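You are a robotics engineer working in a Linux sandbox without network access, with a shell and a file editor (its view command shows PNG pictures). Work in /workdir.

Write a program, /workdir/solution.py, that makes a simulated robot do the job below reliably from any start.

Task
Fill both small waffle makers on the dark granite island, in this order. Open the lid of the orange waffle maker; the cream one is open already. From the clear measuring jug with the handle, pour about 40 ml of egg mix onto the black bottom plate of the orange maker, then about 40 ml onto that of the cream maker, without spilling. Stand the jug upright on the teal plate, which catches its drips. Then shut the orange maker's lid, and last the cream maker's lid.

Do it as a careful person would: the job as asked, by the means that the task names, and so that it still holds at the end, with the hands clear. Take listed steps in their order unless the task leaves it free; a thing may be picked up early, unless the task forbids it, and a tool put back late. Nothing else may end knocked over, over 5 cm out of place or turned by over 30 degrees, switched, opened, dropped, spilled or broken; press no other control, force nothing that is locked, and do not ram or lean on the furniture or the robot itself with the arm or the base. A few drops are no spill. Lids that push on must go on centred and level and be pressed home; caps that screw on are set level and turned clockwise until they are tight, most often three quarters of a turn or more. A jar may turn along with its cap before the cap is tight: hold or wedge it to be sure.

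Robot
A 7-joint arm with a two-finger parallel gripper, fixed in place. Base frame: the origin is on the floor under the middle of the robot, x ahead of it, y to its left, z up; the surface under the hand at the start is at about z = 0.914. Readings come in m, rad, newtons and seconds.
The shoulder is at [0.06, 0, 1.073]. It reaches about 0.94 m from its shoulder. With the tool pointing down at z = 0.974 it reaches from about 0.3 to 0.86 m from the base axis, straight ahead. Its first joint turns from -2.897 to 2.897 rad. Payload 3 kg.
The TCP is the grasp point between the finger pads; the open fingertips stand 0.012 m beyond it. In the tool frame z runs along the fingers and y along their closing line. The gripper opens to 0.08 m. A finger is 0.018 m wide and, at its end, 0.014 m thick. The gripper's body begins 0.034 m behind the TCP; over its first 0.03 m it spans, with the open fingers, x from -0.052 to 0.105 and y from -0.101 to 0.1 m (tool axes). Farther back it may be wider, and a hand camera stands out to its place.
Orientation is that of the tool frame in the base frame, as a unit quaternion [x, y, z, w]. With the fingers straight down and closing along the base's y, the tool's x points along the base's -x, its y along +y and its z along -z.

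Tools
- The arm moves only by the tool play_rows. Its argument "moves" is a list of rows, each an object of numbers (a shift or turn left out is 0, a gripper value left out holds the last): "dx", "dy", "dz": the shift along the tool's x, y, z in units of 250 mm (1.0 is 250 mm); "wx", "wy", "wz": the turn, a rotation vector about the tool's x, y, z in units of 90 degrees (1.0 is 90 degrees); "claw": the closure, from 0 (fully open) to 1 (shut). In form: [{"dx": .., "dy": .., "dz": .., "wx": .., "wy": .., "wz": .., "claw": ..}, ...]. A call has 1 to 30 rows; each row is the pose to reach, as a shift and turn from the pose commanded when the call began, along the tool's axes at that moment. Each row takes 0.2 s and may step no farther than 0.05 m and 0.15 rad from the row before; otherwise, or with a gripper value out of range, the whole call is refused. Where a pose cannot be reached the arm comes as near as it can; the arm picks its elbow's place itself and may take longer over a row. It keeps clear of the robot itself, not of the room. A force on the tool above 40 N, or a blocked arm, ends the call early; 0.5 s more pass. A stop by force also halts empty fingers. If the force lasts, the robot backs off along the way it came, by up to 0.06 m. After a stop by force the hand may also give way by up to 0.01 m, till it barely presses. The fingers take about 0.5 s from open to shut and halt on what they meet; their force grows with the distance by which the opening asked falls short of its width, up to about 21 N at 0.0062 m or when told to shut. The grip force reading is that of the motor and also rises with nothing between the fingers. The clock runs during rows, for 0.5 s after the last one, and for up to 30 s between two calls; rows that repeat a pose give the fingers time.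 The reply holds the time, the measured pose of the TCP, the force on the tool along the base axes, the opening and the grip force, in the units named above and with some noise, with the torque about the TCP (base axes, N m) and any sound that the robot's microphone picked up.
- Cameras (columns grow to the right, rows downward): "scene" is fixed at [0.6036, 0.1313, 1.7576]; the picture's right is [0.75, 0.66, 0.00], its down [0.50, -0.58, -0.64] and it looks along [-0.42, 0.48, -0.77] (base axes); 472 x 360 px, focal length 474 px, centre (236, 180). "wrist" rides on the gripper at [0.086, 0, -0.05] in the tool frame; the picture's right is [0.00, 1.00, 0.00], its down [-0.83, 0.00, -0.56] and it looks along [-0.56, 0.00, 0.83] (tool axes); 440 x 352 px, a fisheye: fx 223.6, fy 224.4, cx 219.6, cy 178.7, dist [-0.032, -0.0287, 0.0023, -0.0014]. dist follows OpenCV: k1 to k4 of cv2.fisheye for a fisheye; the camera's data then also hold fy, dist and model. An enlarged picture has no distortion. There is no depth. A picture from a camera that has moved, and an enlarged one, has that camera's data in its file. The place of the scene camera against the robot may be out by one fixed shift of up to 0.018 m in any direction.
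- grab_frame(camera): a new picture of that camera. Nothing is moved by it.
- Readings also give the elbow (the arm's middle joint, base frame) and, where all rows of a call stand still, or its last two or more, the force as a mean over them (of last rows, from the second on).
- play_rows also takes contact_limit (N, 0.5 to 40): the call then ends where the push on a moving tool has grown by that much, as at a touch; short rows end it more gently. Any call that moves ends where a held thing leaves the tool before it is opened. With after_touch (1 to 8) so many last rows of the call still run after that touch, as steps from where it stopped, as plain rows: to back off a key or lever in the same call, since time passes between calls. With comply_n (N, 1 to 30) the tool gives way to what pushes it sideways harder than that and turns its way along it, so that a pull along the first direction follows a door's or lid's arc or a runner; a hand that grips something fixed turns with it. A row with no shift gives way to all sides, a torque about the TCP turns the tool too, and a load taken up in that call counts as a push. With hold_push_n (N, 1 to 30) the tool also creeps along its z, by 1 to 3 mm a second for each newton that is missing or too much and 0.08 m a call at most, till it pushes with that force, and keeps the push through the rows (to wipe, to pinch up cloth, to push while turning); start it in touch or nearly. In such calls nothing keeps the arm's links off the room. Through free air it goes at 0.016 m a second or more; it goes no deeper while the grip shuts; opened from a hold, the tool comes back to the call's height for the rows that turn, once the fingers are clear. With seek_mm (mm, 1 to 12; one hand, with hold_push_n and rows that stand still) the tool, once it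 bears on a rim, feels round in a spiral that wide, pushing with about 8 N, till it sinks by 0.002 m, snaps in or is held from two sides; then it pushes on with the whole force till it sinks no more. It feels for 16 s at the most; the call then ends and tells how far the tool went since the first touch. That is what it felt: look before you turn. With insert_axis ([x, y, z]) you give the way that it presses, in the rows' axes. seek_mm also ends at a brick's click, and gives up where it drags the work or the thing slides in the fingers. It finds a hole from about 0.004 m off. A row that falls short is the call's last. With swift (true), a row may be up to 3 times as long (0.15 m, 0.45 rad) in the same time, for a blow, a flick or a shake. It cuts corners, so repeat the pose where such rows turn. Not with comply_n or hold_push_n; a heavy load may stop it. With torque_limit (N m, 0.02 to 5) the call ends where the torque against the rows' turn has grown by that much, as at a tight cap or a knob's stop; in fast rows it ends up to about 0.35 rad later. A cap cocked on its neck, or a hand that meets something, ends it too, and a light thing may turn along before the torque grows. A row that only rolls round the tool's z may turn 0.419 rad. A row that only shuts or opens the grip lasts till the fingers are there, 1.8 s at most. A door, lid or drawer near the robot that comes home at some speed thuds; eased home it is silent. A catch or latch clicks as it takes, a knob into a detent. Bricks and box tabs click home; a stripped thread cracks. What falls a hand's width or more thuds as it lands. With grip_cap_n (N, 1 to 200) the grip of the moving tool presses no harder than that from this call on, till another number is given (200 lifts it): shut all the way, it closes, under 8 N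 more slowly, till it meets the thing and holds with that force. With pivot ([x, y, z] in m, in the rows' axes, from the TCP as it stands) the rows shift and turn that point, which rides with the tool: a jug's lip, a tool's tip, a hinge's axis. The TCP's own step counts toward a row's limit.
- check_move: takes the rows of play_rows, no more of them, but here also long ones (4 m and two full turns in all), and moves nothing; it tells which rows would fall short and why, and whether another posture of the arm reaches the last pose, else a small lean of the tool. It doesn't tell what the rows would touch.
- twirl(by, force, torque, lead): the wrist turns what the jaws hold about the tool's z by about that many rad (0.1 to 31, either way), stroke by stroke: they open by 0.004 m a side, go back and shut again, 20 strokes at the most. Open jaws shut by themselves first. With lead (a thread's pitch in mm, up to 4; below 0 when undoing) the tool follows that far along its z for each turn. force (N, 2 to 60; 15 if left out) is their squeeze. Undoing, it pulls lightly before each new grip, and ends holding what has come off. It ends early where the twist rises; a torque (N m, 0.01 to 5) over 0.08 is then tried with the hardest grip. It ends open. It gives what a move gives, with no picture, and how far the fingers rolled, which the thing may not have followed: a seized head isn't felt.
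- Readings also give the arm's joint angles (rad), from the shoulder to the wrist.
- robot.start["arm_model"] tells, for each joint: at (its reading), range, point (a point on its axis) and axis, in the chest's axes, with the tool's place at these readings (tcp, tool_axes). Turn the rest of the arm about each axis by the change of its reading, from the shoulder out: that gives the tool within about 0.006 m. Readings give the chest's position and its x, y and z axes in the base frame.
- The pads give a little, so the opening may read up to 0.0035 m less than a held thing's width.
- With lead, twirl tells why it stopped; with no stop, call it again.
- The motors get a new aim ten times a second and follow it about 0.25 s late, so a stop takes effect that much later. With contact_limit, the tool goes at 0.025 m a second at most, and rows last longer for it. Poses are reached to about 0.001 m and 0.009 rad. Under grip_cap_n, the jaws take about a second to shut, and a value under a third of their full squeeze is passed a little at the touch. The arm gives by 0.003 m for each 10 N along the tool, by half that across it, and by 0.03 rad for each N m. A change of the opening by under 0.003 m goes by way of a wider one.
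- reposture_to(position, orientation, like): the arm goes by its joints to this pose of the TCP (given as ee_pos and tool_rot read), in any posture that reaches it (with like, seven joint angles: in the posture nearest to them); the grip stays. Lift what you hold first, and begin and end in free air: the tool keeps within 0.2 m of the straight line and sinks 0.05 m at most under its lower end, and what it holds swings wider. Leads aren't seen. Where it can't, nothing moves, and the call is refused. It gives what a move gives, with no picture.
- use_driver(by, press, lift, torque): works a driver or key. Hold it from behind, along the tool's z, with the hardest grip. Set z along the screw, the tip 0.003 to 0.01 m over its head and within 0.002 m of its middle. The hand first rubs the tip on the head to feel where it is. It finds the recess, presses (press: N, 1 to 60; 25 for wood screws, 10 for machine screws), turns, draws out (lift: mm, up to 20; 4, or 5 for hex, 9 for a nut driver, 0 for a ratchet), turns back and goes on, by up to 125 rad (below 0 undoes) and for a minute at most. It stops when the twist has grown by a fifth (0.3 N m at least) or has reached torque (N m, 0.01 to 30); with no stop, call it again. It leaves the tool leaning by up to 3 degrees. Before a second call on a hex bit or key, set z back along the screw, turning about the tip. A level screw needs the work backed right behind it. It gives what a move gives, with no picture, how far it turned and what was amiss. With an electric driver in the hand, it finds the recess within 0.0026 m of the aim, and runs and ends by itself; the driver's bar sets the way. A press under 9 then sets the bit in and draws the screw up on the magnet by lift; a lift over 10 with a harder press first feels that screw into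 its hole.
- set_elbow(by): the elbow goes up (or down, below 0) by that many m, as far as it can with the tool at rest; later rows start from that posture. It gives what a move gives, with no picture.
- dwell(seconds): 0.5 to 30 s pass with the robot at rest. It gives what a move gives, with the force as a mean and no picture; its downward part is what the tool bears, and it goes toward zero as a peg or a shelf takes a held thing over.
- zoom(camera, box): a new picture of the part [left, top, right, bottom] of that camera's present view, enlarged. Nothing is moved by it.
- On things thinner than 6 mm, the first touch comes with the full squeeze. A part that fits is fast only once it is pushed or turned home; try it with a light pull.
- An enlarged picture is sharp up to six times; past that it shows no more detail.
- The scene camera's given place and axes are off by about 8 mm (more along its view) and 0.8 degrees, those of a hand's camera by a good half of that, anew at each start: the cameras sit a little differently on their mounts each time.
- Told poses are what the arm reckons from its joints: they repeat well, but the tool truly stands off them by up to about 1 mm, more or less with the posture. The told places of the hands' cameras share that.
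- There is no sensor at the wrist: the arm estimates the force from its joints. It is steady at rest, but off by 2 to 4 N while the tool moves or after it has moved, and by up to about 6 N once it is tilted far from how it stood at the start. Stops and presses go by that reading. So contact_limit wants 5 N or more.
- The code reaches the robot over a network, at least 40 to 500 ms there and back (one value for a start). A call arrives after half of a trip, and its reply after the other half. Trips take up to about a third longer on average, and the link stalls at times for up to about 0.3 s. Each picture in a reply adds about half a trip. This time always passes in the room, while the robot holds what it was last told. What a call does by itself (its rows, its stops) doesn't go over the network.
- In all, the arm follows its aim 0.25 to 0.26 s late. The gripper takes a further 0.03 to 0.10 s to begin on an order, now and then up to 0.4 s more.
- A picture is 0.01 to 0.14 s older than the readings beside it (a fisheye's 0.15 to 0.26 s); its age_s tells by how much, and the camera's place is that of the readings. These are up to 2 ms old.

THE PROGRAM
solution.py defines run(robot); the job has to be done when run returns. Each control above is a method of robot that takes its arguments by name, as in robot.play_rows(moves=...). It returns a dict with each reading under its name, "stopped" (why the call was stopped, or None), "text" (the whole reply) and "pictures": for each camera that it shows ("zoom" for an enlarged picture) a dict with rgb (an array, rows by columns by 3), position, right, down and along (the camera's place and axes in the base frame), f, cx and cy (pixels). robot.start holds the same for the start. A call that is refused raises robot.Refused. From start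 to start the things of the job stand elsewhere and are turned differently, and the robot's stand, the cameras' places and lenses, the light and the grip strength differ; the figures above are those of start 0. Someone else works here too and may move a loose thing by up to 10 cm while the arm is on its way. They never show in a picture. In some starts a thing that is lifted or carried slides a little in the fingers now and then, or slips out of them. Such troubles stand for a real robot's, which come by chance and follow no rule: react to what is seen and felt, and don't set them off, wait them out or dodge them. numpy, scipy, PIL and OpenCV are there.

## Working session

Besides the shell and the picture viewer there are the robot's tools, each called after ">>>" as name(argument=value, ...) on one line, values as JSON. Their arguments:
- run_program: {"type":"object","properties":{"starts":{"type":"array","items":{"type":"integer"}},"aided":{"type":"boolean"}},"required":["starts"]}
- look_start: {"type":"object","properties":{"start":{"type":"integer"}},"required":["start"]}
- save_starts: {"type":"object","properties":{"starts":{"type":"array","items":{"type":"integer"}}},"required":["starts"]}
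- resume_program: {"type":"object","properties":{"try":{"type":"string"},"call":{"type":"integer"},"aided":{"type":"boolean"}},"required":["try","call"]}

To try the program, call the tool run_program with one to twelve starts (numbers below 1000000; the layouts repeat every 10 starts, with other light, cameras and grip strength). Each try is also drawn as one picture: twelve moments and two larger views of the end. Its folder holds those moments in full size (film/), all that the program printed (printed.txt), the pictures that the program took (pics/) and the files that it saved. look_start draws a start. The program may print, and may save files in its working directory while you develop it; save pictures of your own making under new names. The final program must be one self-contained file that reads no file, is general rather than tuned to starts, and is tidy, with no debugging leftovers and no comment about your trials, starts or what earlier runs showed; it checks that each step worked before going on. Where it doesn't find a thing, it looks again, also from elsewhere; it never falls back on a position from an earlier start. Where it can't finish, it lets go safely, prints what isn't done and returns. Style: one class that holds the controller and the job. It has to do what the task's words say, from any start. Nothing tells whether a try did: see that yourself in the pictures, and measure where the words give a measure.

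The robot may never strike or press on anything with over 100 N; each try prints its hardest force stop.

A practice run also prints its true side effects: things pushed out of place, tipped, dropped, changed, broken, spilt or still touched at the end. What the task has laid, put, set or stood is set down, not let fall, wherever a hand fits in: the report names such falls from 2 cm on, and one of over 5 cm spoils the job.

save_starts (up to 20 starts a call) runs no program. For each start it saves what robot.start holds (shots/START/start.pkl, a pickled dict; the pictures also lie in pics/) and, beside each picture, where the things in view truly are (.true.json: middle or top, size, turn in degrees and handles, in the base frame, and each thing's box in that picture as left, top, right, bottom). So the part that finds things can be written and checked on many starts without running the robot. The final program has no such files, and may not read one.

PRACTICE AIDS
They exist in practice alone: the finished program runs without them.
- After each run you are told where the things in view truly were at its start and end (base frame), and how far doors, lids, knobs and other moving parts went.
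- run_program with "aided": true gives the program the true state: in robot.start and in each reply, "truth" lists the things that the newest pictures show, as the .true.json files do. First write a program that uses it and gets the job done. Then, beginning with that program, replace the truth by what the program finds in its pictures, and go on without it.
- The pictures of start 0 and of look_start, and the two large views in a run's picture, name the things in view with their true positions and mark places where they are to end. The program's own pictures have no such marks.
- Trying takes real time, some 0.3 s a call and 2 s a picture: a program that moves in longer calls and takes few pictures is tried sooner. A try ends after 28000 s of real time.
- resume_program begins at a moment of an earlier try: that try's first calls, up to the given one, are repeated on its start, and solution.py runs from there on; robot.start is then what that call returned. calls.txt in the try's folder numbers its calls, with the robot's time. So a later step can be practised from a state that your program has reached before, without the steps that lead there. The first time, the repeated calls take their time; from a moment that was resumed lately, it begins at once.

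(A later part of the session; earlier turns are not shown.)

```bash
cd /workdir && cat dev/p3_job.py | head -520
```

```text
SHOULDER = np.array([0.06, 0.0, 0.0])
TWIST_RANGE = (-5.2, 0.5)
CAMERA_SLANT = rad(34)
TRIES = 4
PORTION, ENOUGH, COVERING = 40.0, 35.5, 17.0
CARRY_TILT, READ_TILT, DRY_TILT, WET_TILT, LAST_TILT = np.radians([50, 60, 66.5, 72, 88])
TILT_DOUBT = rad(1)


def arm_bearing(point):
    return bearing(point - SHOULDER)


def round_base(angle, radius, z):
    return at_height(SHOULDER + radius * heading(angle), z)


def hand(side, lean):
    """Tool axes with the camera toward the bearing 'side' and the fingers leaning that way from plumb."""
    x = heading(side) * math.cos(lean) + UP * math.sin(lean)
    z = heading(side) * math.sin(lean) - UP * math.cos(lean)
    return np.column_stack([x, np.cross(z, x), z])


def side_of(axes):
    return bearing(axes[:, 1]) + math.pi / 2


def twist_for(side, position):
    """The turn of the hand against the arm that comes nearest to this camera side within the wrist's range."""
    centre = np.mean(TWIST_RANGE)
    return np.clip(centre + wrap(side - arm_bearing(position) - centre), *TWIST_RANGE)


def tilt_for(volume, onset):
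    """How much further the jug has to tip to give so many ml, if it begins to pour at the tilt 'onset'."""
    return rad(volume / np.interp(onset, np.radians([69, 73]), [12.7, 10.5]))


class Trouble(Exception):
    """A step did not go as planned."""


class Touch(Trouble):
    """The hand met something on its way."""


class WaffleJob:
    """The robot's controller and the job."""

    def __init__(self, robot):
        self.robot = robot
        self.claw = 0.0
        self.mount = np.zeros(6)
        self.hub = None
        self.places = {}
        self.makers = {}
        self.hold = None
        self.rest = None
        self.onset = DRY_TILT
        self.dry_hue = None
        self.volume = 0.0
        self.note(robot.start)
        self.first_frame = robot.start['pictures']['wrist']
        camera = Picture(self.first_frame)
        self.camera_place = self.axes.T @ (camera.eye - self.position)
        self.camera_axes = self.axes.T @ camera.axes

    # Moving

    def note(self, reply):
        self.position = np.array(reply['ee_pos'], float)
        self.axes = Rotation.from_quat(reply['tool_rot']).as_matrix()
        self.wrist_angle = reply['joint angles'][6]
        self.gap = reply['finger_gap']
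        return reply

    def play(self, poses, **options):
        """Lead the tool through these poses, one a row."""
        for first in range(0, len(poses), 22):
            rows = []
            for position, axes in poses[first:first + 22]:
                shift = self.axes.T @ (position - self.position) / 0.25
                spin = Rotation.from_matrix(self.axes.T @ axes).as_rotvec() / (math.pi / 2)
                rows.append(dict(zip(('dx', 'dy', 'dz', 'wx', 'wy', 'wz', 'claw'), map(float, [*shift, *spin, self.claw]))))
            try:
                reply = self.note(self.robot.play_rows(moves=rows, **options))
            except self.robot.Refused as refusal:
                raise Trouble(f'a move was refused: {refusal}') from None
            if reply['stopped']:
                raise (Touch if 'contact_limit' in options else Trouble)(f'a move was stopped: {reply["stopped"]}')
            if np.linalg.norm(self.position - position) > 0.009 or Rotation.from_matrix(self.axes.T @ axes).magnitude() > 0.07:
                raise Trouble('the arm fell short of a pose')

    def move(self, position, axes=None, stride=0.04, spin=0.12, **options):
        """A straight move, in rows of at most 'stride' m and 'spin' rad."""
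        shift = position - self.position
        rotation = np.zeros(3) if axes is None else Rotation.from_matrix(axes @ self.axes.T).as_rotvec()
        count = math.ceil(max(np.linalg.norm(shift) / stride, np.linalg.norm(rotation) / spin, 1))
        self.play([(self.position + part * shift, turn(part * rotation) @ self.axes)
                   for part in np.arange(1, count + 1) / count], **options)

    def travel(self, position, axes, stride=0.04, spin=0.12):
        """A move round the base, the hand turning the way its wrist allows; then the elbow is raised again."""
        twist = -math.pi - self.wrist_angle
        twist += wrap(side_of(self.axes) - arm_bearing(self.position) - twist)
        start = np.array([arm_bearing(self.position), apart(self.position, SHOULDER), self.position[2], twist])
        goal = np.array([arm_bearing(position), apart(position, SHOULDER), position[2], twist_for(side_of(axes), position)])
        upright, upright_goal = (turn(-side_of(a) * UP) @ a for a in (self.axes, axes))
        lean = Rotation.from_matrix(upright_goal @ upright.T).as_rotvec()
        way = goal - start
        length = np.linalg.norm(way[:3] * [max(start[1], goal[1]), 1, 1])
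        count = math.ceil(max(length / stride, math.hypot(way[0] + way[3], np.linalg.norm(lean)) / spin, 1))
        poses = []
        for part in np.arange(1, count + 1) / count:
            now = start + part * way
            poses.append((round_base(*now[:3]), turn((now[0] + now[3]) * UP) @ turn(part * lean) @ upright))
        self.play(poses)
        self.raise_elbow()

    def travel_toward(self, position, axes):
        """Travel to a pose for looking, or as near to it as the arm reaches."""
        try:
            self.travel(position, axes)
        except Trouble:
            if self.position[2] < 1.15:
                raise

    def raise_elbow(self):
        try:
            self.note(self.robot.set_elbow(by=0.2))
        except self.robot.Refused:
            pass

    def grip(self, claw, **options):
        self.claw = claw
        self.play([(self.position, self.axes)], **options)
        self.wait(0.5)

    def wait(self, seconds):
        self.note(self.robot.dwell(seconds=seconds))

    def rise_to(self, z, stride=0.04):
        if self.position[2] < z - 0.005:
            self.move(at_height(self.position, z), stride=stride)

    def swing_to_hub(self, z, **pace):
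        """To the free place in front of the makers, without turning the wrist."""
        self.travel(at_height(self.hub, z), turn((arm_bearing(self.hub) - arm_bearing(self.position)) * UP) @ self.axes, **pace)

    def let_go(self, claw):
        """Open the fingers and draw them back."""
        self.grip(claw)
        self.hold = None
        self.move(self.position - 0.05 * self.axes[:, 2], stride=0.02)

    # Looking

    def photo(self, camera='wrist'):
        self.wait(0.5)
        return Picture(self.robot.grab_frame(camera=camera)['pictures'][camera], self.mount if camera == 'wrist' else None)

    def zoom(self, points):
        """An enlarged wrist picture that holds these points."""
        right, down, along = (self.axes @ self.camera_axes).T
        camera = Picture({**self.first_frame, 'position': self.position + self.axes @ self.camera_place,
                          'right': right, 'down': down, 'along': along}, self.mount)
        pixels = camera.pixels(points)
        centre, half = (pixels.min(axis=0) + pixels.max(axis=0)) / 2, max(np.ptp(pixels, axis=0).max() / 2, 20)
        centre = np.clip(centre, 10, camera.size - 10)
        box = [*np.maximum(centre - half, 0), *np.minimum(centre + half, camera.size)]
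        return Picture(self.robot.zoom(camera='wrist', box=[int(round(v)) for v in box])['pictures']['zoom'], self.mount)

    def look_at(self, point, side=None, back=None, height=1.36):
        """A picture of a point from above, the camera standing 'back' from it toward the bearing 'side'."""
        side = bearing(self.hub - point) if side is None else side
        back = max(0.15, apart(point, self.hub) - 0.1) if back is None else back
        eye = at_height(point + back * heading(side), height)
        axes = hand(side, CAMERA_SLANT - math.atan2(back, height - point[2]))
        self.rise_to(1.19)
        self.travel_toward(eye - axes @ self.camera_place, axes)
        return self.photo()

    def locate(self, name, finder, attempt=0):
        """Look for a thing where it was last seen, then from other sides, then all along the counter."""
        last = self.places.get(name, at_height(self.hub, COUNTER))
        views = [(last, aside) for aside in np.roll([0, 0.7, -0.7], -attempt)]
        views += [(round_base(angle, 0.55, COUNTER), 0) for angle in arm_bearing(self.hub) + np.array([0, 0.6, -0.6, 1.2, -1.2])
                  if abs(angle) < rad(115)]
        for point, aside in views:
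            found = finder(self.look_at(point, bearing(self.hub - point) + aside), point)
            if found and apart(found.middle, point) > 0.12:
                found = finder(self.look_at(found.middle), found.middle)
            if found:
                self.places[name] = found.middle
                return found
        raise Trouble(f'the {name} was not found')

    def locate_maker(self, colour, attempt=0):
        def finder(picture, near):
            return find_open_maker(picture, colour, near, 0.35) or find_shut_maker(picture, colour, near, 0.35)

        self.makers[colour] = self.locate(f'{colour} maker', finder, attempt)
        return self.makers[colour]

    def locate_plate(self):
        return self.locate('teal plate', lambda picture, near: find_plate(picture, near, 0.35))

    def locate_jug(self, attempt=0):
        def finder(picture, near):
            near = at_height(near, self.places.get('jug', COUNTER * UP)[2])
            jugs = (fit_jug(self.zoom(circle(spot + LIP[2] * UP, 0.11)), spot) for spot in [*yolk_spots(picture, near, 0.35), near])
            return next(filter(None, jugs), None)

        return self.locate('jug', finder, attempt)

    def survey(self):
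        """Find the working area, and learn how the wrist camera sits."""
        if arm_bearing(self.position) > rad(90):
            # The robot's own mast is in the way of a straight rise on this side.
            self.move(round_base(rad(80), min(apart(self.position, SHOULDER), 0.39), self.position[2]))
        self.rise_to(1.33)
        for angle in np.radians([45, 0, 80, -45, -90, -135]):
            pictures = [self.photo('scene'), self.photo()]
            spots = [spot for picture in pictures
                     for spot in picture.spots(picture.colours['orange'], 0.99 * UP, 1.0, (0, 0.05), (0.075, 0.09), 0.45)
                     if 0.3 < apart(spot, SHOULDER) < 0.9]
            if spots:
                break
            self.travel(round_base(angle, 0.42, 1.33), hand(angle + math.pi, 0))
        else:
            raise Trouble('the orange maker was not found')
        orange = spots[0]
        outward = arm_bearing(orange)
        self.hub = round_base(outward + 0.1, 0.42, 1.33)
        self.swing_to_hub(1.33)
        middle = at_height(self.hub + (apart(orange, SHOULDER) - 0.42) * heading(outward + 0.4), COUNTER)
        for lift in (0, 0.03):
            frames = [self.look_at(middle, outward + twist, back, height + lift).data
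                      for twist, back, height in ((-math.pi, 0.16, 1.31), (-math.pi / 2, 0.12, 1.27), (0, 0.03, 1.29))]
            self.mount, agreeing = calibrate_mount(frames, middle, self.position, self.axes)
            if agreeing > 40:
                break
        self.places = {'orange maker': orange, 'cream maker': middle, 'teal plate': middle}
        for picture in [self.photo('scene'), *(Picture(frame, self.mount) for frame in frames)]:
            cream, plate = find_open_maker(picture, 'cream', middle, 0.4), find_plate(picture, middle, 0.6)
            self.places.update({name: thing.middle for name, thing in (('cream maker', cream), ('teal plate', plate)) if thing})
            for spot in yolk_spots(picture, middle, 0.6)[:1]:
                if apart(spot, SHOULDER) < 0.8:
                    self.places.setdefault('jug', spot)

    # Lids

    def set_lid(self, colour, goal):
        """Open or shut a lid until a look from above shows it so."""
        for attempt in range(TRIES + 1):
            maker = self.locate_maker(colour, attempt // 2)
            if maker.lid == goal:
                return
            if attempt < TRIES:
                try:
                    self.swing_lid(colour, maker, goal)
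                except Trouble as trouble:
                    print(f'Trying the {colour} lid again: {trouble}')
                    self.let_go(0.0)
        raise Trouble(f'the {colour} lid does not follow')

    def swing_lid(self, colour, maker, goal):
        """Pinch the lid's handle across its legs, lightly so that it can turn in the fingers, and lead it round."""
        def pose(angle):
            axes = hand(maker.front, rad(-30) + 0.18 * angle)
            return on_lid(maker._replace(lid=angle), LID_LEGS) - axes @ [-0.002, 0, 0.009], axes

        position, axes = pose(maker.lid)
        self.grip(0.0)
        self.travel(position - 0.05 * axes[:, 2] + (0.08 if maker.lid == SHUT else 0) * UP, axes)
        seen, score = fit_lid(self.photo(), colour, maker)
        if score < 0.25 or apart(seen.middle, maker.middle) > 0.009:
            raise Trouble('the maker is no longer where it was')
        self.move(position - 0.03 * axes[:, 2], axes)
        self.move(position, axes, stride=0.01, contact_limit=15)
        self.grip(1.0, grip_cap_n=5)
        if abs(self.gap - LID_LEGS_WIDTH) > 0.006:
            raise Trouble('the fingers missed the handle')
        angles = np.linspace(maker.lid, np.clip(goal, rad(3), rad(97)), 22)
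        self.play([pose(angle) for angle in angles[1:]])
        self.let_go(0.0)

    # Taking the jug

    def holds_jug(self):
        return self.hold is not None and abs(self.gap - HANDLE_WIDTH) < 0.005

    def take_jug(self):
        """Pick the jug up and bring it into the hold for pouring."""
        inward = 0.0
        for attempt in range(2 * TRIES):
            jug = self.locate_jug(attempt)
            self.rest = self.rest or self.find_rest(jug)
            try:
                self.lift_jug(jug, inward)
                if self.hold.is_sound():
                    self.let_jug_swing()
                if self.hold.can_pour():
                    return
                raise Trouble('it sits badly in the fingers')
            except Trouble as trouble:
                print(f'Trying the jug again: {trouble}')
                inward = min(inward + 0.008, 0.016) if isinstance(trouble, Touch) else 0.0
                self.empty_hand()
            self.rise_to(1.19)
            self.swing_to_hub(1.25)
        raise Trouble('the jug could not be lifted')

    def find_rest(self, jug):
        """A bare place beside the jug to stand it for a new grip, its handle toward where it stands now."""
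        picture, open_side = self.photo(), bearing(self.hub - jug.middle)
        rests = [(jug.middle + 0.12 * heading(open_side + aside), open_side + aside) for aside in (0, -0.25, 0.25, -0.5, 0.5)]
        return max(rests, key=lambda rest: bare_share(picture, rest[0]) - 0.1 * abs(rest[1] - open_side))

    def lift_jug(self, jug, inward):
        """Pinch the top corner of the handle from above, with the camera over the jug, and lift.

        Where there is little room behind the handle, the pinch goes 'inward' along its top.
        """
        def pose():
            place = jug.middle + turn(jug.handle * UP) @ pinch
            return place, hand(arm_bearing(place) + twist_for(jug.handle + math.pi, place), 0)

        pinch = PINCH + inward * np.array([-1, 0, 0.4])
        self.claw = 0.3
        place, axes = pose()
        self.travel(at_height(self.hub, 1.24), turn((arm_bearing(self.hub) - arm_bearing(place)) * UP) @ axes)
        self.travel_toward(place + 0.15 * UP + 0.06 * axes[:, 0], axes)
        self.wait(0.5)
        seen = fit_jug(self.zoom(circle(jug.middle + LIP[2] * UP + 0.01 * heading(jug.handle), 0.085)), jug.middle)
        if not seen or abs(wrap(seen.handle - jug.handle)) > 0.3:
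            raise Trouble('it is no longer where it was')
        jug = seen
        place, axes = pose()
        self.move(place + 0.05 * UP, axes, contact_limit=12)
        self.move(place, axes, stride=0.01, contact_limit=12)
        self.grip(1.0, grip_cap_n=200)
        self.hold = Hold(rad(14), pinch[0], pinch[2])
        self.onset -= TILT_DOUBT
        if not self.holds_jug():
            raise Trouble('the fingers missed the handle')
        self.move(round_base(arm_bearing(place), min(apart(place, SHOULDER), 0.66), place[2] + 0.15), stride=0.008)
        self.hold = self.see_hold(self.hold, rad(22))

    def let_jug_swing(self):
        """Lean the hand back while the jug hangs in an eased grip, until the camera looks over its spout."""
        side, lean, squeeze = arm_bearing(self.hub) - 1.3, rad(50), 16
        self.swing_to_hub(1.19, stride=0.025, spin=0.08)
        self.travel(self.position, hand(side, 0), spin=0.1)
        self.grip(1.0, grip_cap_n=squeeze)
        self.move(self.position, hand(side, lean), spin=0.06)
        for _ in range(2 * TRIES):
            self.hold = self.see_hold(self.hold._replace(swing=rad(58)), rad(45))
            if self.hold.swing > rad(75) or squeeze < 7:
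                break
            if self.hold.swing - lean > rad(10):
                lean += 0.7 * (rad(83) - self.hold.swing)
                self.move(self.position, hand(side, lean), spin=0.06)
            else:
                squeeze *= 0.75
                self.grip(1.0, grip_cap_n=squeeze)
        self.grip(1.0, grip_cap_n=200)
        self.hold = self.see_hold(self.hold, rad(12))

    def see_hold(self, expected, leeway):
        """How the jug sits in the fingers now."""
        for nudge in (0.01, -0.01, 0):
            if expected.swing - leeway < rad(50):
                picture = self.photo()
            else:
                self.wait(0.5)
                rims = [expected._replace(swing=expected.swing + change).in_tool(RIM * [1.15, 1.15, 1])
                        for change in (-leeway, leeway)]
                picture = self.zoom(self.position + np.concatenate(rims) @ self.axes.T)
            if not self.holds_jug():
                raise Trouble('the jug left the fingers')
            hold = fit_hold(picture, self.position, self.axes, expected, leeway)
            if hold:
                return hold
            self.move(self.position + abs(nudge) * UP + nudge * self.axes[:, 1], stride=0.01)
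            leeway = max(leeway, rad(30))
        raise Trouble('the jug cannot be seen in the hand')

    def jug_has_slid(self):
        """Look at the held jug; if it has slid in the fingers, go on from how it sits now."""
        hold = self.see_hold(self.hold, rad(12))
        sights = [h.in_tool(RIM) - self.camera_place for h in (hold, self.hold)]
        sights = [sight / np.linalg.norm(sight, axis=1, keepdims=True) for sight in sights]
        if np.linalg.norm(sights[0] - sights[1], axis=1).mean() < 0.012:
            return False
        print('The jug has slid in the fingers.')
        self.hold = hold
        self.onset -= TILT_DOUBT
        return True

    def jug_pose(self, point, place, side, tilt):
        """The tool's pose that brings this point of the held jug to 'place', spout toward 'side'."""
        axes = hand(side, self.hold.swing - tilt)
        return place - axes @ self.hold.in_tool(point), axes

    def jug_tilt(self):
        return self.hold.swing - math.atan2(self.axes[2, 0], -self.axes[2, 2])

    def ease_jug(self):
        """Tilt the held jug back so that nothing can run out, and raise it clear of the things on the counter."""
        lean = self.hold.swing - min(self.jug_tilt(), CARRY_TILT)
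        self.move(at_height(self.position, max(self.position[2], 1.19)), hand(side_of(self.axes), lean), stride=0.015, spin=0.04)

    # Pouring

    def spout_pose(self, maker, tilt, back, above=0.0):
        """The lip 'back' from the plate's middle, as low as the jug's foot allows over the things beside it."""
        side = pour_side(maker)
        foot_drop = LIP[2] * math.cos(tilt) - (TOE[0] - LIP[0]) * math.sin(tilt)
        return self.jug_pose(LIP, maker.middle - back * heading(side) + (max(0.037, foot_drop + 0.008) + above) * UP, side, tilt)

    def reading_pose(self, maker):
        """The pose in which the camera sees the whole plate just past the jug's lip."""
        axes = hand(pour_side(maker), self.hold.swing - READ_TILT)
        sight = turn([0, rad(10), 0]) @ (self.hold.in_tool(LIP) - self.camera_place)
        return maker.middle - axes @ (self.camera_place + 0.335 * sight / np.linalg.norm(sight)), axes

    def insist_on_hold(self):
        if not self.hold.can_pour():
            raise Trouble('the jug sits badly in the fingers')

    def check_hold(self):
        self.jug_has_slid()
        self.insist_on_hold()

    def approach(self, colour):
        """Bring the jug before an open maker. Returns the maker as it stands now."""
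        for back, above in ((0.07, 0.06), (0.16, 0.1), (0.07, 0.06), (0.2, 0.14), (0.07, 0.06)):
            maker = self.makers[colour]
            self.insist_on_hold()
            position, axes = self.spout_pose(maker, CARRY_TILT, back, above)
            self.move(at_height(self.position, max(self.position[2], position[2])),
                      hand(side_of(self.axes), self.hold.swing - CARRY_TILT), stride=0.02, spin=0.06)
            self.travel(position, axes, stride=0.025, spin=0.08)
            seen = find_open_maker(self.photo(), colour, maker.middle, 0.2)
            if seen:
                self.makers[colour], self.places[f'{colour} maker'] = seen, seen.middle
                if apart(seen.middle, maker.middle) < 0.02:
                    self.check_hold()
                    self.move(*self.reading_pose(seen), stride=0.015, spin=0.04)
                    self.wait(0.5)
                    return seen
        raise Trouble(f'the open {colour} maker was not found')

    def see_iron(self, maker):
        """A close picture of the maker's plate, and the maker as it stands in that picture."""
        picture = self.zoom(circle(maker.middle, 0.07))
        middle = fit_iron(picture, maker.middle)
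        if middle is None or apart(middle, maker.middle) > 0.01:
            raise Trouble('the maker is no longer where it was')
        return picture, maker._replace(middle=middle)

    def tip_to(self, maker, tilt):
        """Tip the jug over the plate; coming from afar, make sure first that the plate is under the lip."""
        if tilt > LAST_TILT:
            raise Trouble('no egg mix comes out')
        if self.jug_tilt() < tilt - rad(5):
            self.move(*self.spout_pose(maker, tilt - rad(3), 0.012), stride=0.01, spin=0.02)
            self.see_iron(maker)
        self.move(*self.spout_pose(maker, tilt, 0.012), stride=0.01, spin=0.015)

    def cover_plate(self, maker):
        """Tip the jug little by little until the egg mix has spread over the dry plate."""
        def hues():
            return yellowness(*self.see_iron(maker))

        if self.dry_hue is None:
            from_afar = np.percentile(hues(), 35)
            self.move(*self.spout_pose(maker, self.onset - rad(2), 0.012), stride=0.01, spin=0.02)
            self.dry_hue = min(np.percentile(hues(), 35), from_afar + 0.02)
        step, limit = 0, max(self.onset + rad(3), WET_TILT)
        while self.onset < limit:
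            self.tip_to(maker, self.onset + step)
            reached = self.jug_tilt()
            if not self.jug_has_slid():
                self.onset = reached
            wet = np.mean(hues() > self.dry_hue + 0.035)
            if wet > 0.4:
                self.volume = COVERING
                break
            self.insist_on_hold()
            step = rad(0.5 if wet > 0.03 else 1.0)
        else:
            self.measure(maker)
        self.onset -= tilt_for(self.volume, self.onset - rad(1.5))

    def measure(self, maker):
        """Stop the flow, draw the jug aside and read the level on the plate once it has settled."""
        if self.jug_tilt() > READ_TILT + rad(1):
            self.move(*self.spout_pose(maker, READ_TILT, 0.012), stride=0.01, spin=0.04)
            self.wait(1.5)
        position, axes = self.reading_pose(maker)
        for aside in (0, 0, 0.02, -0.02):
            self.move(position + aside * axes[:, 1], axes, stride=0.015, spin=0.04)
            self.wait(2.0)
            volume = read_volume(*self.see_iron(maker))
            if volume is not None:
                self.volume = max(volume, 10)
                return
        print('The level on the plate cannot be read; going by the tilt of the jug.')
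        self.volume = max(self.volume, 20) + 10

    def top_up(self, maker):
        """Tip the jug as far as the portion asks, and further while the plate shows less."""
        aim = PORTION
        while self.volume < ENOUGH:
            self.insist_on_hold()
```

```bash
cd /workdir && sed -n 520,660p dev/p3_job.py
```

```text
            self.insist_on_hold()
            self.tip_to(maker, self.onset + tilt_for(aim, self.onset))
            self.wait(3.0)
            before, reached, slid = self.volume, self.jug_tilt(), self.jug_has_slid()
            self.measure(maker)
            if not slid:
                self.onset = reached - tilt_for(self.volume, self.onset)
            if self.volume < ENOUGH:
                aim = PORTION if self.volume > before + 2 else PORTION + 4
                self.check_hold()
        self.onset += tilt_for(self.volume, self.onset)

    def fill(self, colour):
        """Pour one portion onto the plate of an open maker.

        'onset' is the tilt at which the jug, as far as is known, begins to pour onto this plate.
        """
        self.dry_hue, self.volume = None, 0.0
        for _ in range(TRIES):
            try:
                if not self.holds_jug():
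                    self.take_jug()
                maker = self.approach(colour)
                if self.volume:
                    self.measure(maker)
                else:
                    self.cover_plate(maker)
                self.top_up(maker)
                print(f'The {colour} maker holds about {self.volume:.0f} ml.')
                return
            except Trouble as trouble:
                print(f'Going on afresh with the {colour} maker: {trouble}')
                if self.holds_jug() and self.hold.can_pour():
                    self.ease_jug()
                else:
                    self.empty_hand()
        raise Trouble(f'the {colour} maker could not be filled')

    # Setting the jug down

    def hover_pose(self, place, side, height):
        """The pose that holds the jug's toe at this height over where it is to stand."""
        tilt = min(self.hold.swing, np.clip(self.hold.swing - rad(43), rad(20), rad(35)))
        return self.jug_pose(TOE, place - TOE[0] * heading(side) + height * UP, side, tilt)

    def carry_over(self, place, side, height):
        position, axes = self.hover_pose(place, side, height)
        self.rise_to(position[2], stride=0.02)
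        self.travel(position, axes, stride=0.025, spin=0.08)

    def stand_jug(self, place, side):
        """Set the jug on its toe, roll it upright as the handle turns in the fingers, and let go."""
        self.move(*self.hover_pose(place, side, 0.025), stride=0.015, spin=0.05)
        self.jug_has_slid()
        self.move(*self.hover_pose(place, side, 0), stride=0.003)
        toe, tilt = place - TOE[0] * heading(side), self.jug_tilt()
        lean = self.hold.swing - tilt
        self.play([(self.jug_pose(TOE, toe, side, tilt * left)[0], hand(side, min(lean, rad(22) + left * (lean - rad(22)))))
                   for left in np.linspace(1, 0, 21)[1:]])
        self.places['jug'] = place
        self.let_go(0.2)

    def empty_hand(self):
        """Stand the jug at its resting place if it is held, and draw the open fingers back."""
        if self.holds_jug():
            self.ease_jug()
            self.carry_over(*self.rest, 0.09)
            self.stand_jug(*self.rest)
        else:
            self.let_go(min(self.claw, 0.3))

    def carry_to_plate(self):
        """Bring the held jug over the teal plate. Returns the plate's middle."""
        for back in (0.2, 0, 0, 0.28, 0, 0.2, 0):
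            place = self.places['teal plate']
            side = arm_bearing(place)
            self.carry_over(place - back * heading(side), side, 0.11 if back else 0.08)
            if not back:
                self.move(*self.hover_pose(place, side, 0.035), stride=0.015)
            plate = find_plate(self.photo(), place, 0.3)
            if plate:
                self.places['teal plate'] = plate.middle
                if not back and apart(plate.middle, place) < 0.015:
                    return plate.middle
        raise Trouble('the teal plate was not found')

    def park_jug(self):
        """Stand the jug on the teal plate, until a look from above shows it upright there."""
        for _ in range(TRIES):
            try:
                if not self.holds_jug():
                    self.take_jug()
                self.ease_jug()
                place = self.carry_to_plate()
                self.stand_jug(place, arm_bearing(place))
            except Trouble as trouble:
                print(f'Trying to stand the jug again: {trouble}')
                if self.holds_jug():
                    continue
                self.let_go(0.3)
            if apart(self.locate_jug().middle, self.locate_plate().middle) < 0.03:
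                return
        raise Trouble('the jug could not be stood on the plate')

    # The job

    def run(self):
        steps = [('look round', self.survey),
                 ('open the orange lid', lambda: self.set_lid('orange', OPEN)),
                 ('see that the cream lid is open', lambda: self.set_lid('cream', OPEN)),
                 ('fill the orange maker', lambda: self.fill('orange')),
                 ('fill the cream maker', lambda: self.fill('cream')),
                 ('stand the jug on the teal plate', self.park_jug),
                 ('shut the orange lid', lambda: self.set_lid('orange', SHUT)),
                 ('shut the cream lid', lambda: self.set_lid('cream', SHUT))]
        for done, (_, step) in enumerate(steps):
            try:
                step()
            except (Trouble, self.robot.Refused) as trouble:
                print(f'Stopped: {trouble}. Not done: {"; ".join(name for name, _ in steps[done:])}.')
                try:
                    self.empty_hand()
                    self.rise_to(1.22)
                except (Trouble, self.robot.Refused) as hindrance:
                    print(f'The hand could not be drawn clear: {hindrance}')
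                return
        print('Both makers are filled and shut, and the jug stands on the teal plate.')


def run(robot):
    WaffleJob(robot).run()
```

```bash
cd /workdir && cat dev/p0_head.py
```

```text
"""Fill two waffle makers from a measuring jug, park the jug on the teal plate, shut both lids."""
import math
from collections import namedtuple
from functools import cached_property

import cv2
import numpy as np
from scipy import ndimage
from scipy.optimize import least_squares, minimize
from scipy.spatial.transform import Rotation

rad = math.radians
UP = np.array([0.0, 0.0, 1.0])
COUNTER = 0.914
PAD_CORNERS = np.array([[0.0093, 0.04925, -0.006], [0.0093, -0.04925, -0.006]])


def heading(angle):
    return np.array([math.cos(angle), math.sin(angle), 0.0])


def bearing(v):
    return math.atan2(v[1], v[0])


def wrap(angle):
    return (angle + math.pi) % (2 * math.pi) - math.pi


def turn(vector):
    return Rotation.from_rotvec(vector).as_matrix()


def at_height(p, z):
    return np.array([p[0], p[1], z])


def apart(a, b):
    """Distance in the plane of the counter."""
    return math.hypot(a[0] - b[0], a[1] - b[1])


def ramp(value, zero, one):
    return np.clip((value - zero) / (one - zero), 0, 1)


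def smooth(image, sigma):
    return cv2.GaussianBlur(image, (0, 0), sigma)


def climb(score, start, steps):
    """The local maximum of score near start, and its value."""
    start, steps, n = np.asarray(start), np.asarray(steps), len(start)
    best = minimize(lambda u: -score(start + u * steps), np.zeros(n), method='Nelder-Mead',
                    options=dict(initial_simplex=np.eye(n + 1, n, -1), xatol=0.02, fatol=1e-4))
    return start + best.x * steps, -best.fun


class Picture:
    """An image with its camera. 'mount' corrects the told camera: shift and turn in its own axes."""

    def __init__(self, data, mount=None):
        self.data = data
        self.rgb = np.asarray(data['rgb'], np.float32)
        self.grey = self.rgb.mean(axis=2)
        self.size = np.array(self.grey.shape[::-1])
        self.focal = np.array([data['f'], data.get('fy', data['f'])])
        self.dist = np.array(data['dist']) if 'dist' in data else None
        self.centre = np.array([data['cx'], data['cy']]) - 0.5
        self.axes = Rotation.from_matrix(np.column_stack([data['right'], data['down'], data['along']])).as_matrix()
        self.eye = np.array(data['position'], float)
        if mount is not None:
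            self.eye = self.eye + self.axes @ mount[:3]
            self.axes = self.axes @ turn(mount[3:])

    def pixels(self, points):
        v = (np.asarray(points) - self.eye) @ self.axes
        if self.dist is None:
            return self.centre + self.focal * v[..., :2] / np.maximum(v[..., 2:], 1e-6)
        off = np.maximum(np.hypot(v[..., 0], v[..., 1]), 1e-9)
        angle = np.minimum(np.arctan2(off, v[..., 2]), 1.3)
        bent = angle * np.polyval([*self.dist[::-1], 1.0], angle ** 2)
        return self.centre + self.focal * v[..., :2] * (bent / off)[..., None]

    def rays(self, pixels):
        xy = (np.asarray(pixels, float) - self.centre) / self.focal
        if self.dist is not None:
            flat = cv2.fisheye.undistortPoints(xy.reshape(-1, 1, 2), np.eye(3), self.dist)
            xy = flat.reshape(xy.shape)
        return np.concatenate([xy, np.ones_like(xy[..., :1])], axis=-1) @ self.axes.T

    def on_level(self, pixels, z):
        """Where the rays of these pixels meet the level z."""
        d = self.rays(pixels)
        return self.eye + d * (z - self.eye[2]) / np.minimum(d[..., 2:], -1e-3)

    def shows(self, pixels, margin=1):
        inside = np.all((pixels >= margin) & (pixels <= self.size - 1 - margin), axis=-1)
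        if self.dist is not None:
            inside &= np.linalg.norm((pixels - self.centre) / self.focal, axis=-1) < 0.95
        return inside

    def sample(self, image, pixels):
        return ndimage.map_coordinates(image, [pixels[..., 1], pixels[..., 0]], order=1, mode='nearest')

    def plan(self, image, middle, half, step):
        """The level through 'middle' seen from above: image (columns along x), seen mask, and each cell's place."""
        ticks = np.arange(-round(half / step), round(half / step) + 1) * step
        places = middle + np.stack([*np.meshgrid(ticks, ticks), np.zeros((len(ticks),) * 2)], axis=-1)
        pixels = self.pixels(places).astype(np.float32)
        return cv2.remap(image, pixels[..., 0], pixels[..., 1], cv2.INTER_CUBIC), self.shows(pixels), places

    def read(self, image, points):
        """The image's values at these points of the room, nan where they are out of view."""
        pixels = self.pixels(points)
        return np.where(self.shows(pixels), self.sample(image, pixels), np.nan)

    @cached_property
    def colours(self):
        """How much each pixel looks like each colour of the job, from 0 to 1."""
        r, g, b = smooth(self.rgb, 0.6).transpose(2, 0, 1)
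        full = np.maximum(r, g) + 25
        warm, yellow = (r - g) / full, (g - b) / full
        return dict(orange=ramp(warm - yellow, 0.14, 0.26) * ramp(warm, 0.15, 0.3),
                    cream=ramp(g, 50, 90) * ramp(yellow, 0.06, 0.12) * ramp(warm, 0.2, 0.14) * ramp(warm, -0.06, 0),
                    teal=ramp((np.minimum(g, 1.2 * b) - r) / full, 0.12, 0.3),
                    yolk=ramp(yellow, 0.28, 0.4) * ramp(warm, 0.02, 0.1) * ramp(g / full, 0.5, 0.58))

    @cached_property
    def shade(self):
        return np.log(smooth(self.grey, 0.7) + 15)

    def grain(self, blur):
        """The direction of lines and edges at each pixel, whatever their contrast, as a doubled angle."""
        rows, cols = np.gradient(self.shade)
        slope = cols + 1j * rows
        field = -slope ** 2 / (np.abs(slope) ** 2 + 0.04 ** 2)
        return smooth(field.real, blur), smooth(field.imag, blur)

    def follows(self, grain, curve):
        """How well lines in the picture run along a closed curve: about 0 by chance, 1 at best."""
        pixels = self.pixels(curve)
        way = np.roll(pixels, -1, axis=-2) - np.roll(pixels, 1, axis=-2)
        angle = 2 * np.arctan2(way[..., 1], way[..., 0])
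        along = self.sample(grain[0], pixels) * np.cos(angle) + self.sample(grain[1], pixels) * np.sin(angle)
        return np.mean(along * self.shows(pixels), axis=-1)

    def spots(self, image, middle, half, high, low, least):
        """Places on the level of 'middle' where the image is higher in one ring round them than in another, best first."""
        step = 0.0025
        plan, seen, places = self.plan(image, middle, half, step)
        ticks = np.arange(-round(max(*high, *low) / step), round(max(*high, *low) / step) + 1) * step
        radius = np.hypot(*np.meshgrid(ticks, ticks))
        rings = [(radius >= inner) & (radius <= outer) for inner, outer in (high, low)]
        response = cv2.filter2D(plan * seen, -1, rings[0] / rings[0].sum() - rings[1] / rings[1].sum())
        below = np.linalg.norm(places - self.eye, axis=-1) < 2.5 * (self.eye[2] - middle[2])
        tops = seen & below & (response > least) & (response == ndimage.maximum_filter(response, 15))
        return places[tops][np.argsort(-response[tops])]


def band_pass(image, fine, coarse):
    return smooth(image, fine) - smooth(image, coarse)


def peak_shift(before, peak, after):
    """Sub-sample place of a maximum from its two neighbours."""
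    return 0.5 * (before - after) / np.minimum(before - 2 * peak + after, -1e-9)


def granite_matches(a, b, middle, reach):
    """Pixel pairs of two pictures that show the same specks of the counter."""
    step, half = 0.0015, 11
    plans = []
    for picture in (a, b):
        image, seen, places = picture.plan(picture.rgb, middle, 0.36, step)
        grey = np.maximum(image.mean(axis=2), 0)
        steep = np.linalg.norm(places - picture.eye, axis=-1) < 1.75 * (picture.eye[2] - COUNTER)
        stone = seen & steep & (np.ptp(image, axis=2) < 0.25 * grey + 14) & (grey < 150)
        stone = cv2.erode(stone.astype(np.uint8), np.ones((2 * half + 1,) * 2, np.uint8))
        plans.append((band_pass(np.log(grey + 15), 0.8, 5), stone))
    (first, stone_a), (second, stone_b) = plans
    wide = half + reach
    pairs = []
    for row in range(wide, len(first) - wide, 10):
        for col in range(wide, len(first) - wide, 10):
            if not (stone_a[row, col] and stone_b[row, col]):
                continue
            score = cv2.matchTemplate(second[row - wide:row + wide + 1, col - wide:col + wide + 1],
                                      first[row - half:row + half + 1, col - half:col + half + 1],
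                                      cv2.TM_CCOEFF_NORMED)
            _, best, _, (x, y) = cv2.minMaxLoc(score)
            if best > 0.7 and 0 < x < 2 * reach and 0 < y < 2 * reach:
                shift = [x - reach + peak_shift(*score[y, x - 1:x + 2]), y - reach + peak_shift(*score[y - 1:y + 2, x]), 0]
                pairs.append((a.pixels(places[row, col]), b.pixels(places[row, col] + step * np.array(shift))))
    return np.array(pairs).reshape(-1, 2, 2)


def find_pad_corner(picture, image, corner, axes):
    """The pixel of a dark finger pad's corner against the white finger. 'corner' is given in the tool's 'axes'."""
    outward = np.sign(corner[1] - (picture.eye @ axes)[1])
    along = np.linspace(0.001, 0.011, 11)[:, None]
    border = corner + np.concatenate([along * [0, -0.05 * outward, 1], along * [-1, 0, 0]])
    across = np.repeat([[0, 0.0006 * outward, 0], [0, 0, -0.0008]], len(along), axis=0)
    white, dark, pixel = (picture.pixels(points @ axes.T) for points in (border + across, border - across, corner))

    def contrast(shift):
        step = picture.sample(image, white + shift[..., None, :]) - picture.sample(image, dark + shift[..., None, :])
        return np.sqrt(np.maximum(step, 0)).mean(axis=-1)

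    shifts = np.mgrid[-35.0:36, -35.0:36].reshape(2, -1).T
    return pixel + climb(contrast, shifts[contrast(shifts).argmax()], [0.5, 0.5])[0]


def calibrate_mount(frames, middle, position, axes):
    """How the wrist camera sits on its mount, from the counter's pattern and the open fingers in several frames.

    The tool's pose is that of the last frame. Returns the correction and the number of specks that agree with it.
    """
    mount, agreeing = np.zeros(6), 0
    spread = np.array([0.004] * 3 + [0.006] * 3)
    corners = position @ axes + PAD_CORNERS
    blend = smooth(np.mean([Picture(frame).grey for frame in frames], axis=0), 0.6)
    pads = [find_pad_corner(Picture(frames[-1]), blend, corner, axes) for corner in corners]
    for reach, tolerance in ((16, 0.002), (4, 0.0006)):
        pictures = [Picture(frame, mount) for frame in frames]
        links = [(i, j, granite_matches(pictures[i], pictures[j], middle, reach))
                 for i in range(len(frames)) for j in range(i)]
        links = [link for link in links if len(link[2])]
        if not links:
            break

        def gaps(m):
            views = [Picture(frame, m) for frame in frames]
            return np.concatenate([(views[i].on_level(px[:, 0], COUNTER) - views[j].on_level(px[:, 1], COUNTER))[:, :2]
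                                   for i, j, px in links])

        def misses(m):
            specks = gaps(m).ravel() / tolerance
            fingers = (Picture(frames[-1], m).pixels(corners @ axes.T) - pads).ravel()
            return np.r_[np.sign(specks) * np.sqrt(np.log1p(specks ** 2)), 20 * fingers, m / spread]

        mount = least_squares(misses, mount, x_scale=spread).x
        agreeing = int(np.sum(np.linalg.norm(gaps(mount), axis=1) < 0.0012))
    return mount, agreeing
```

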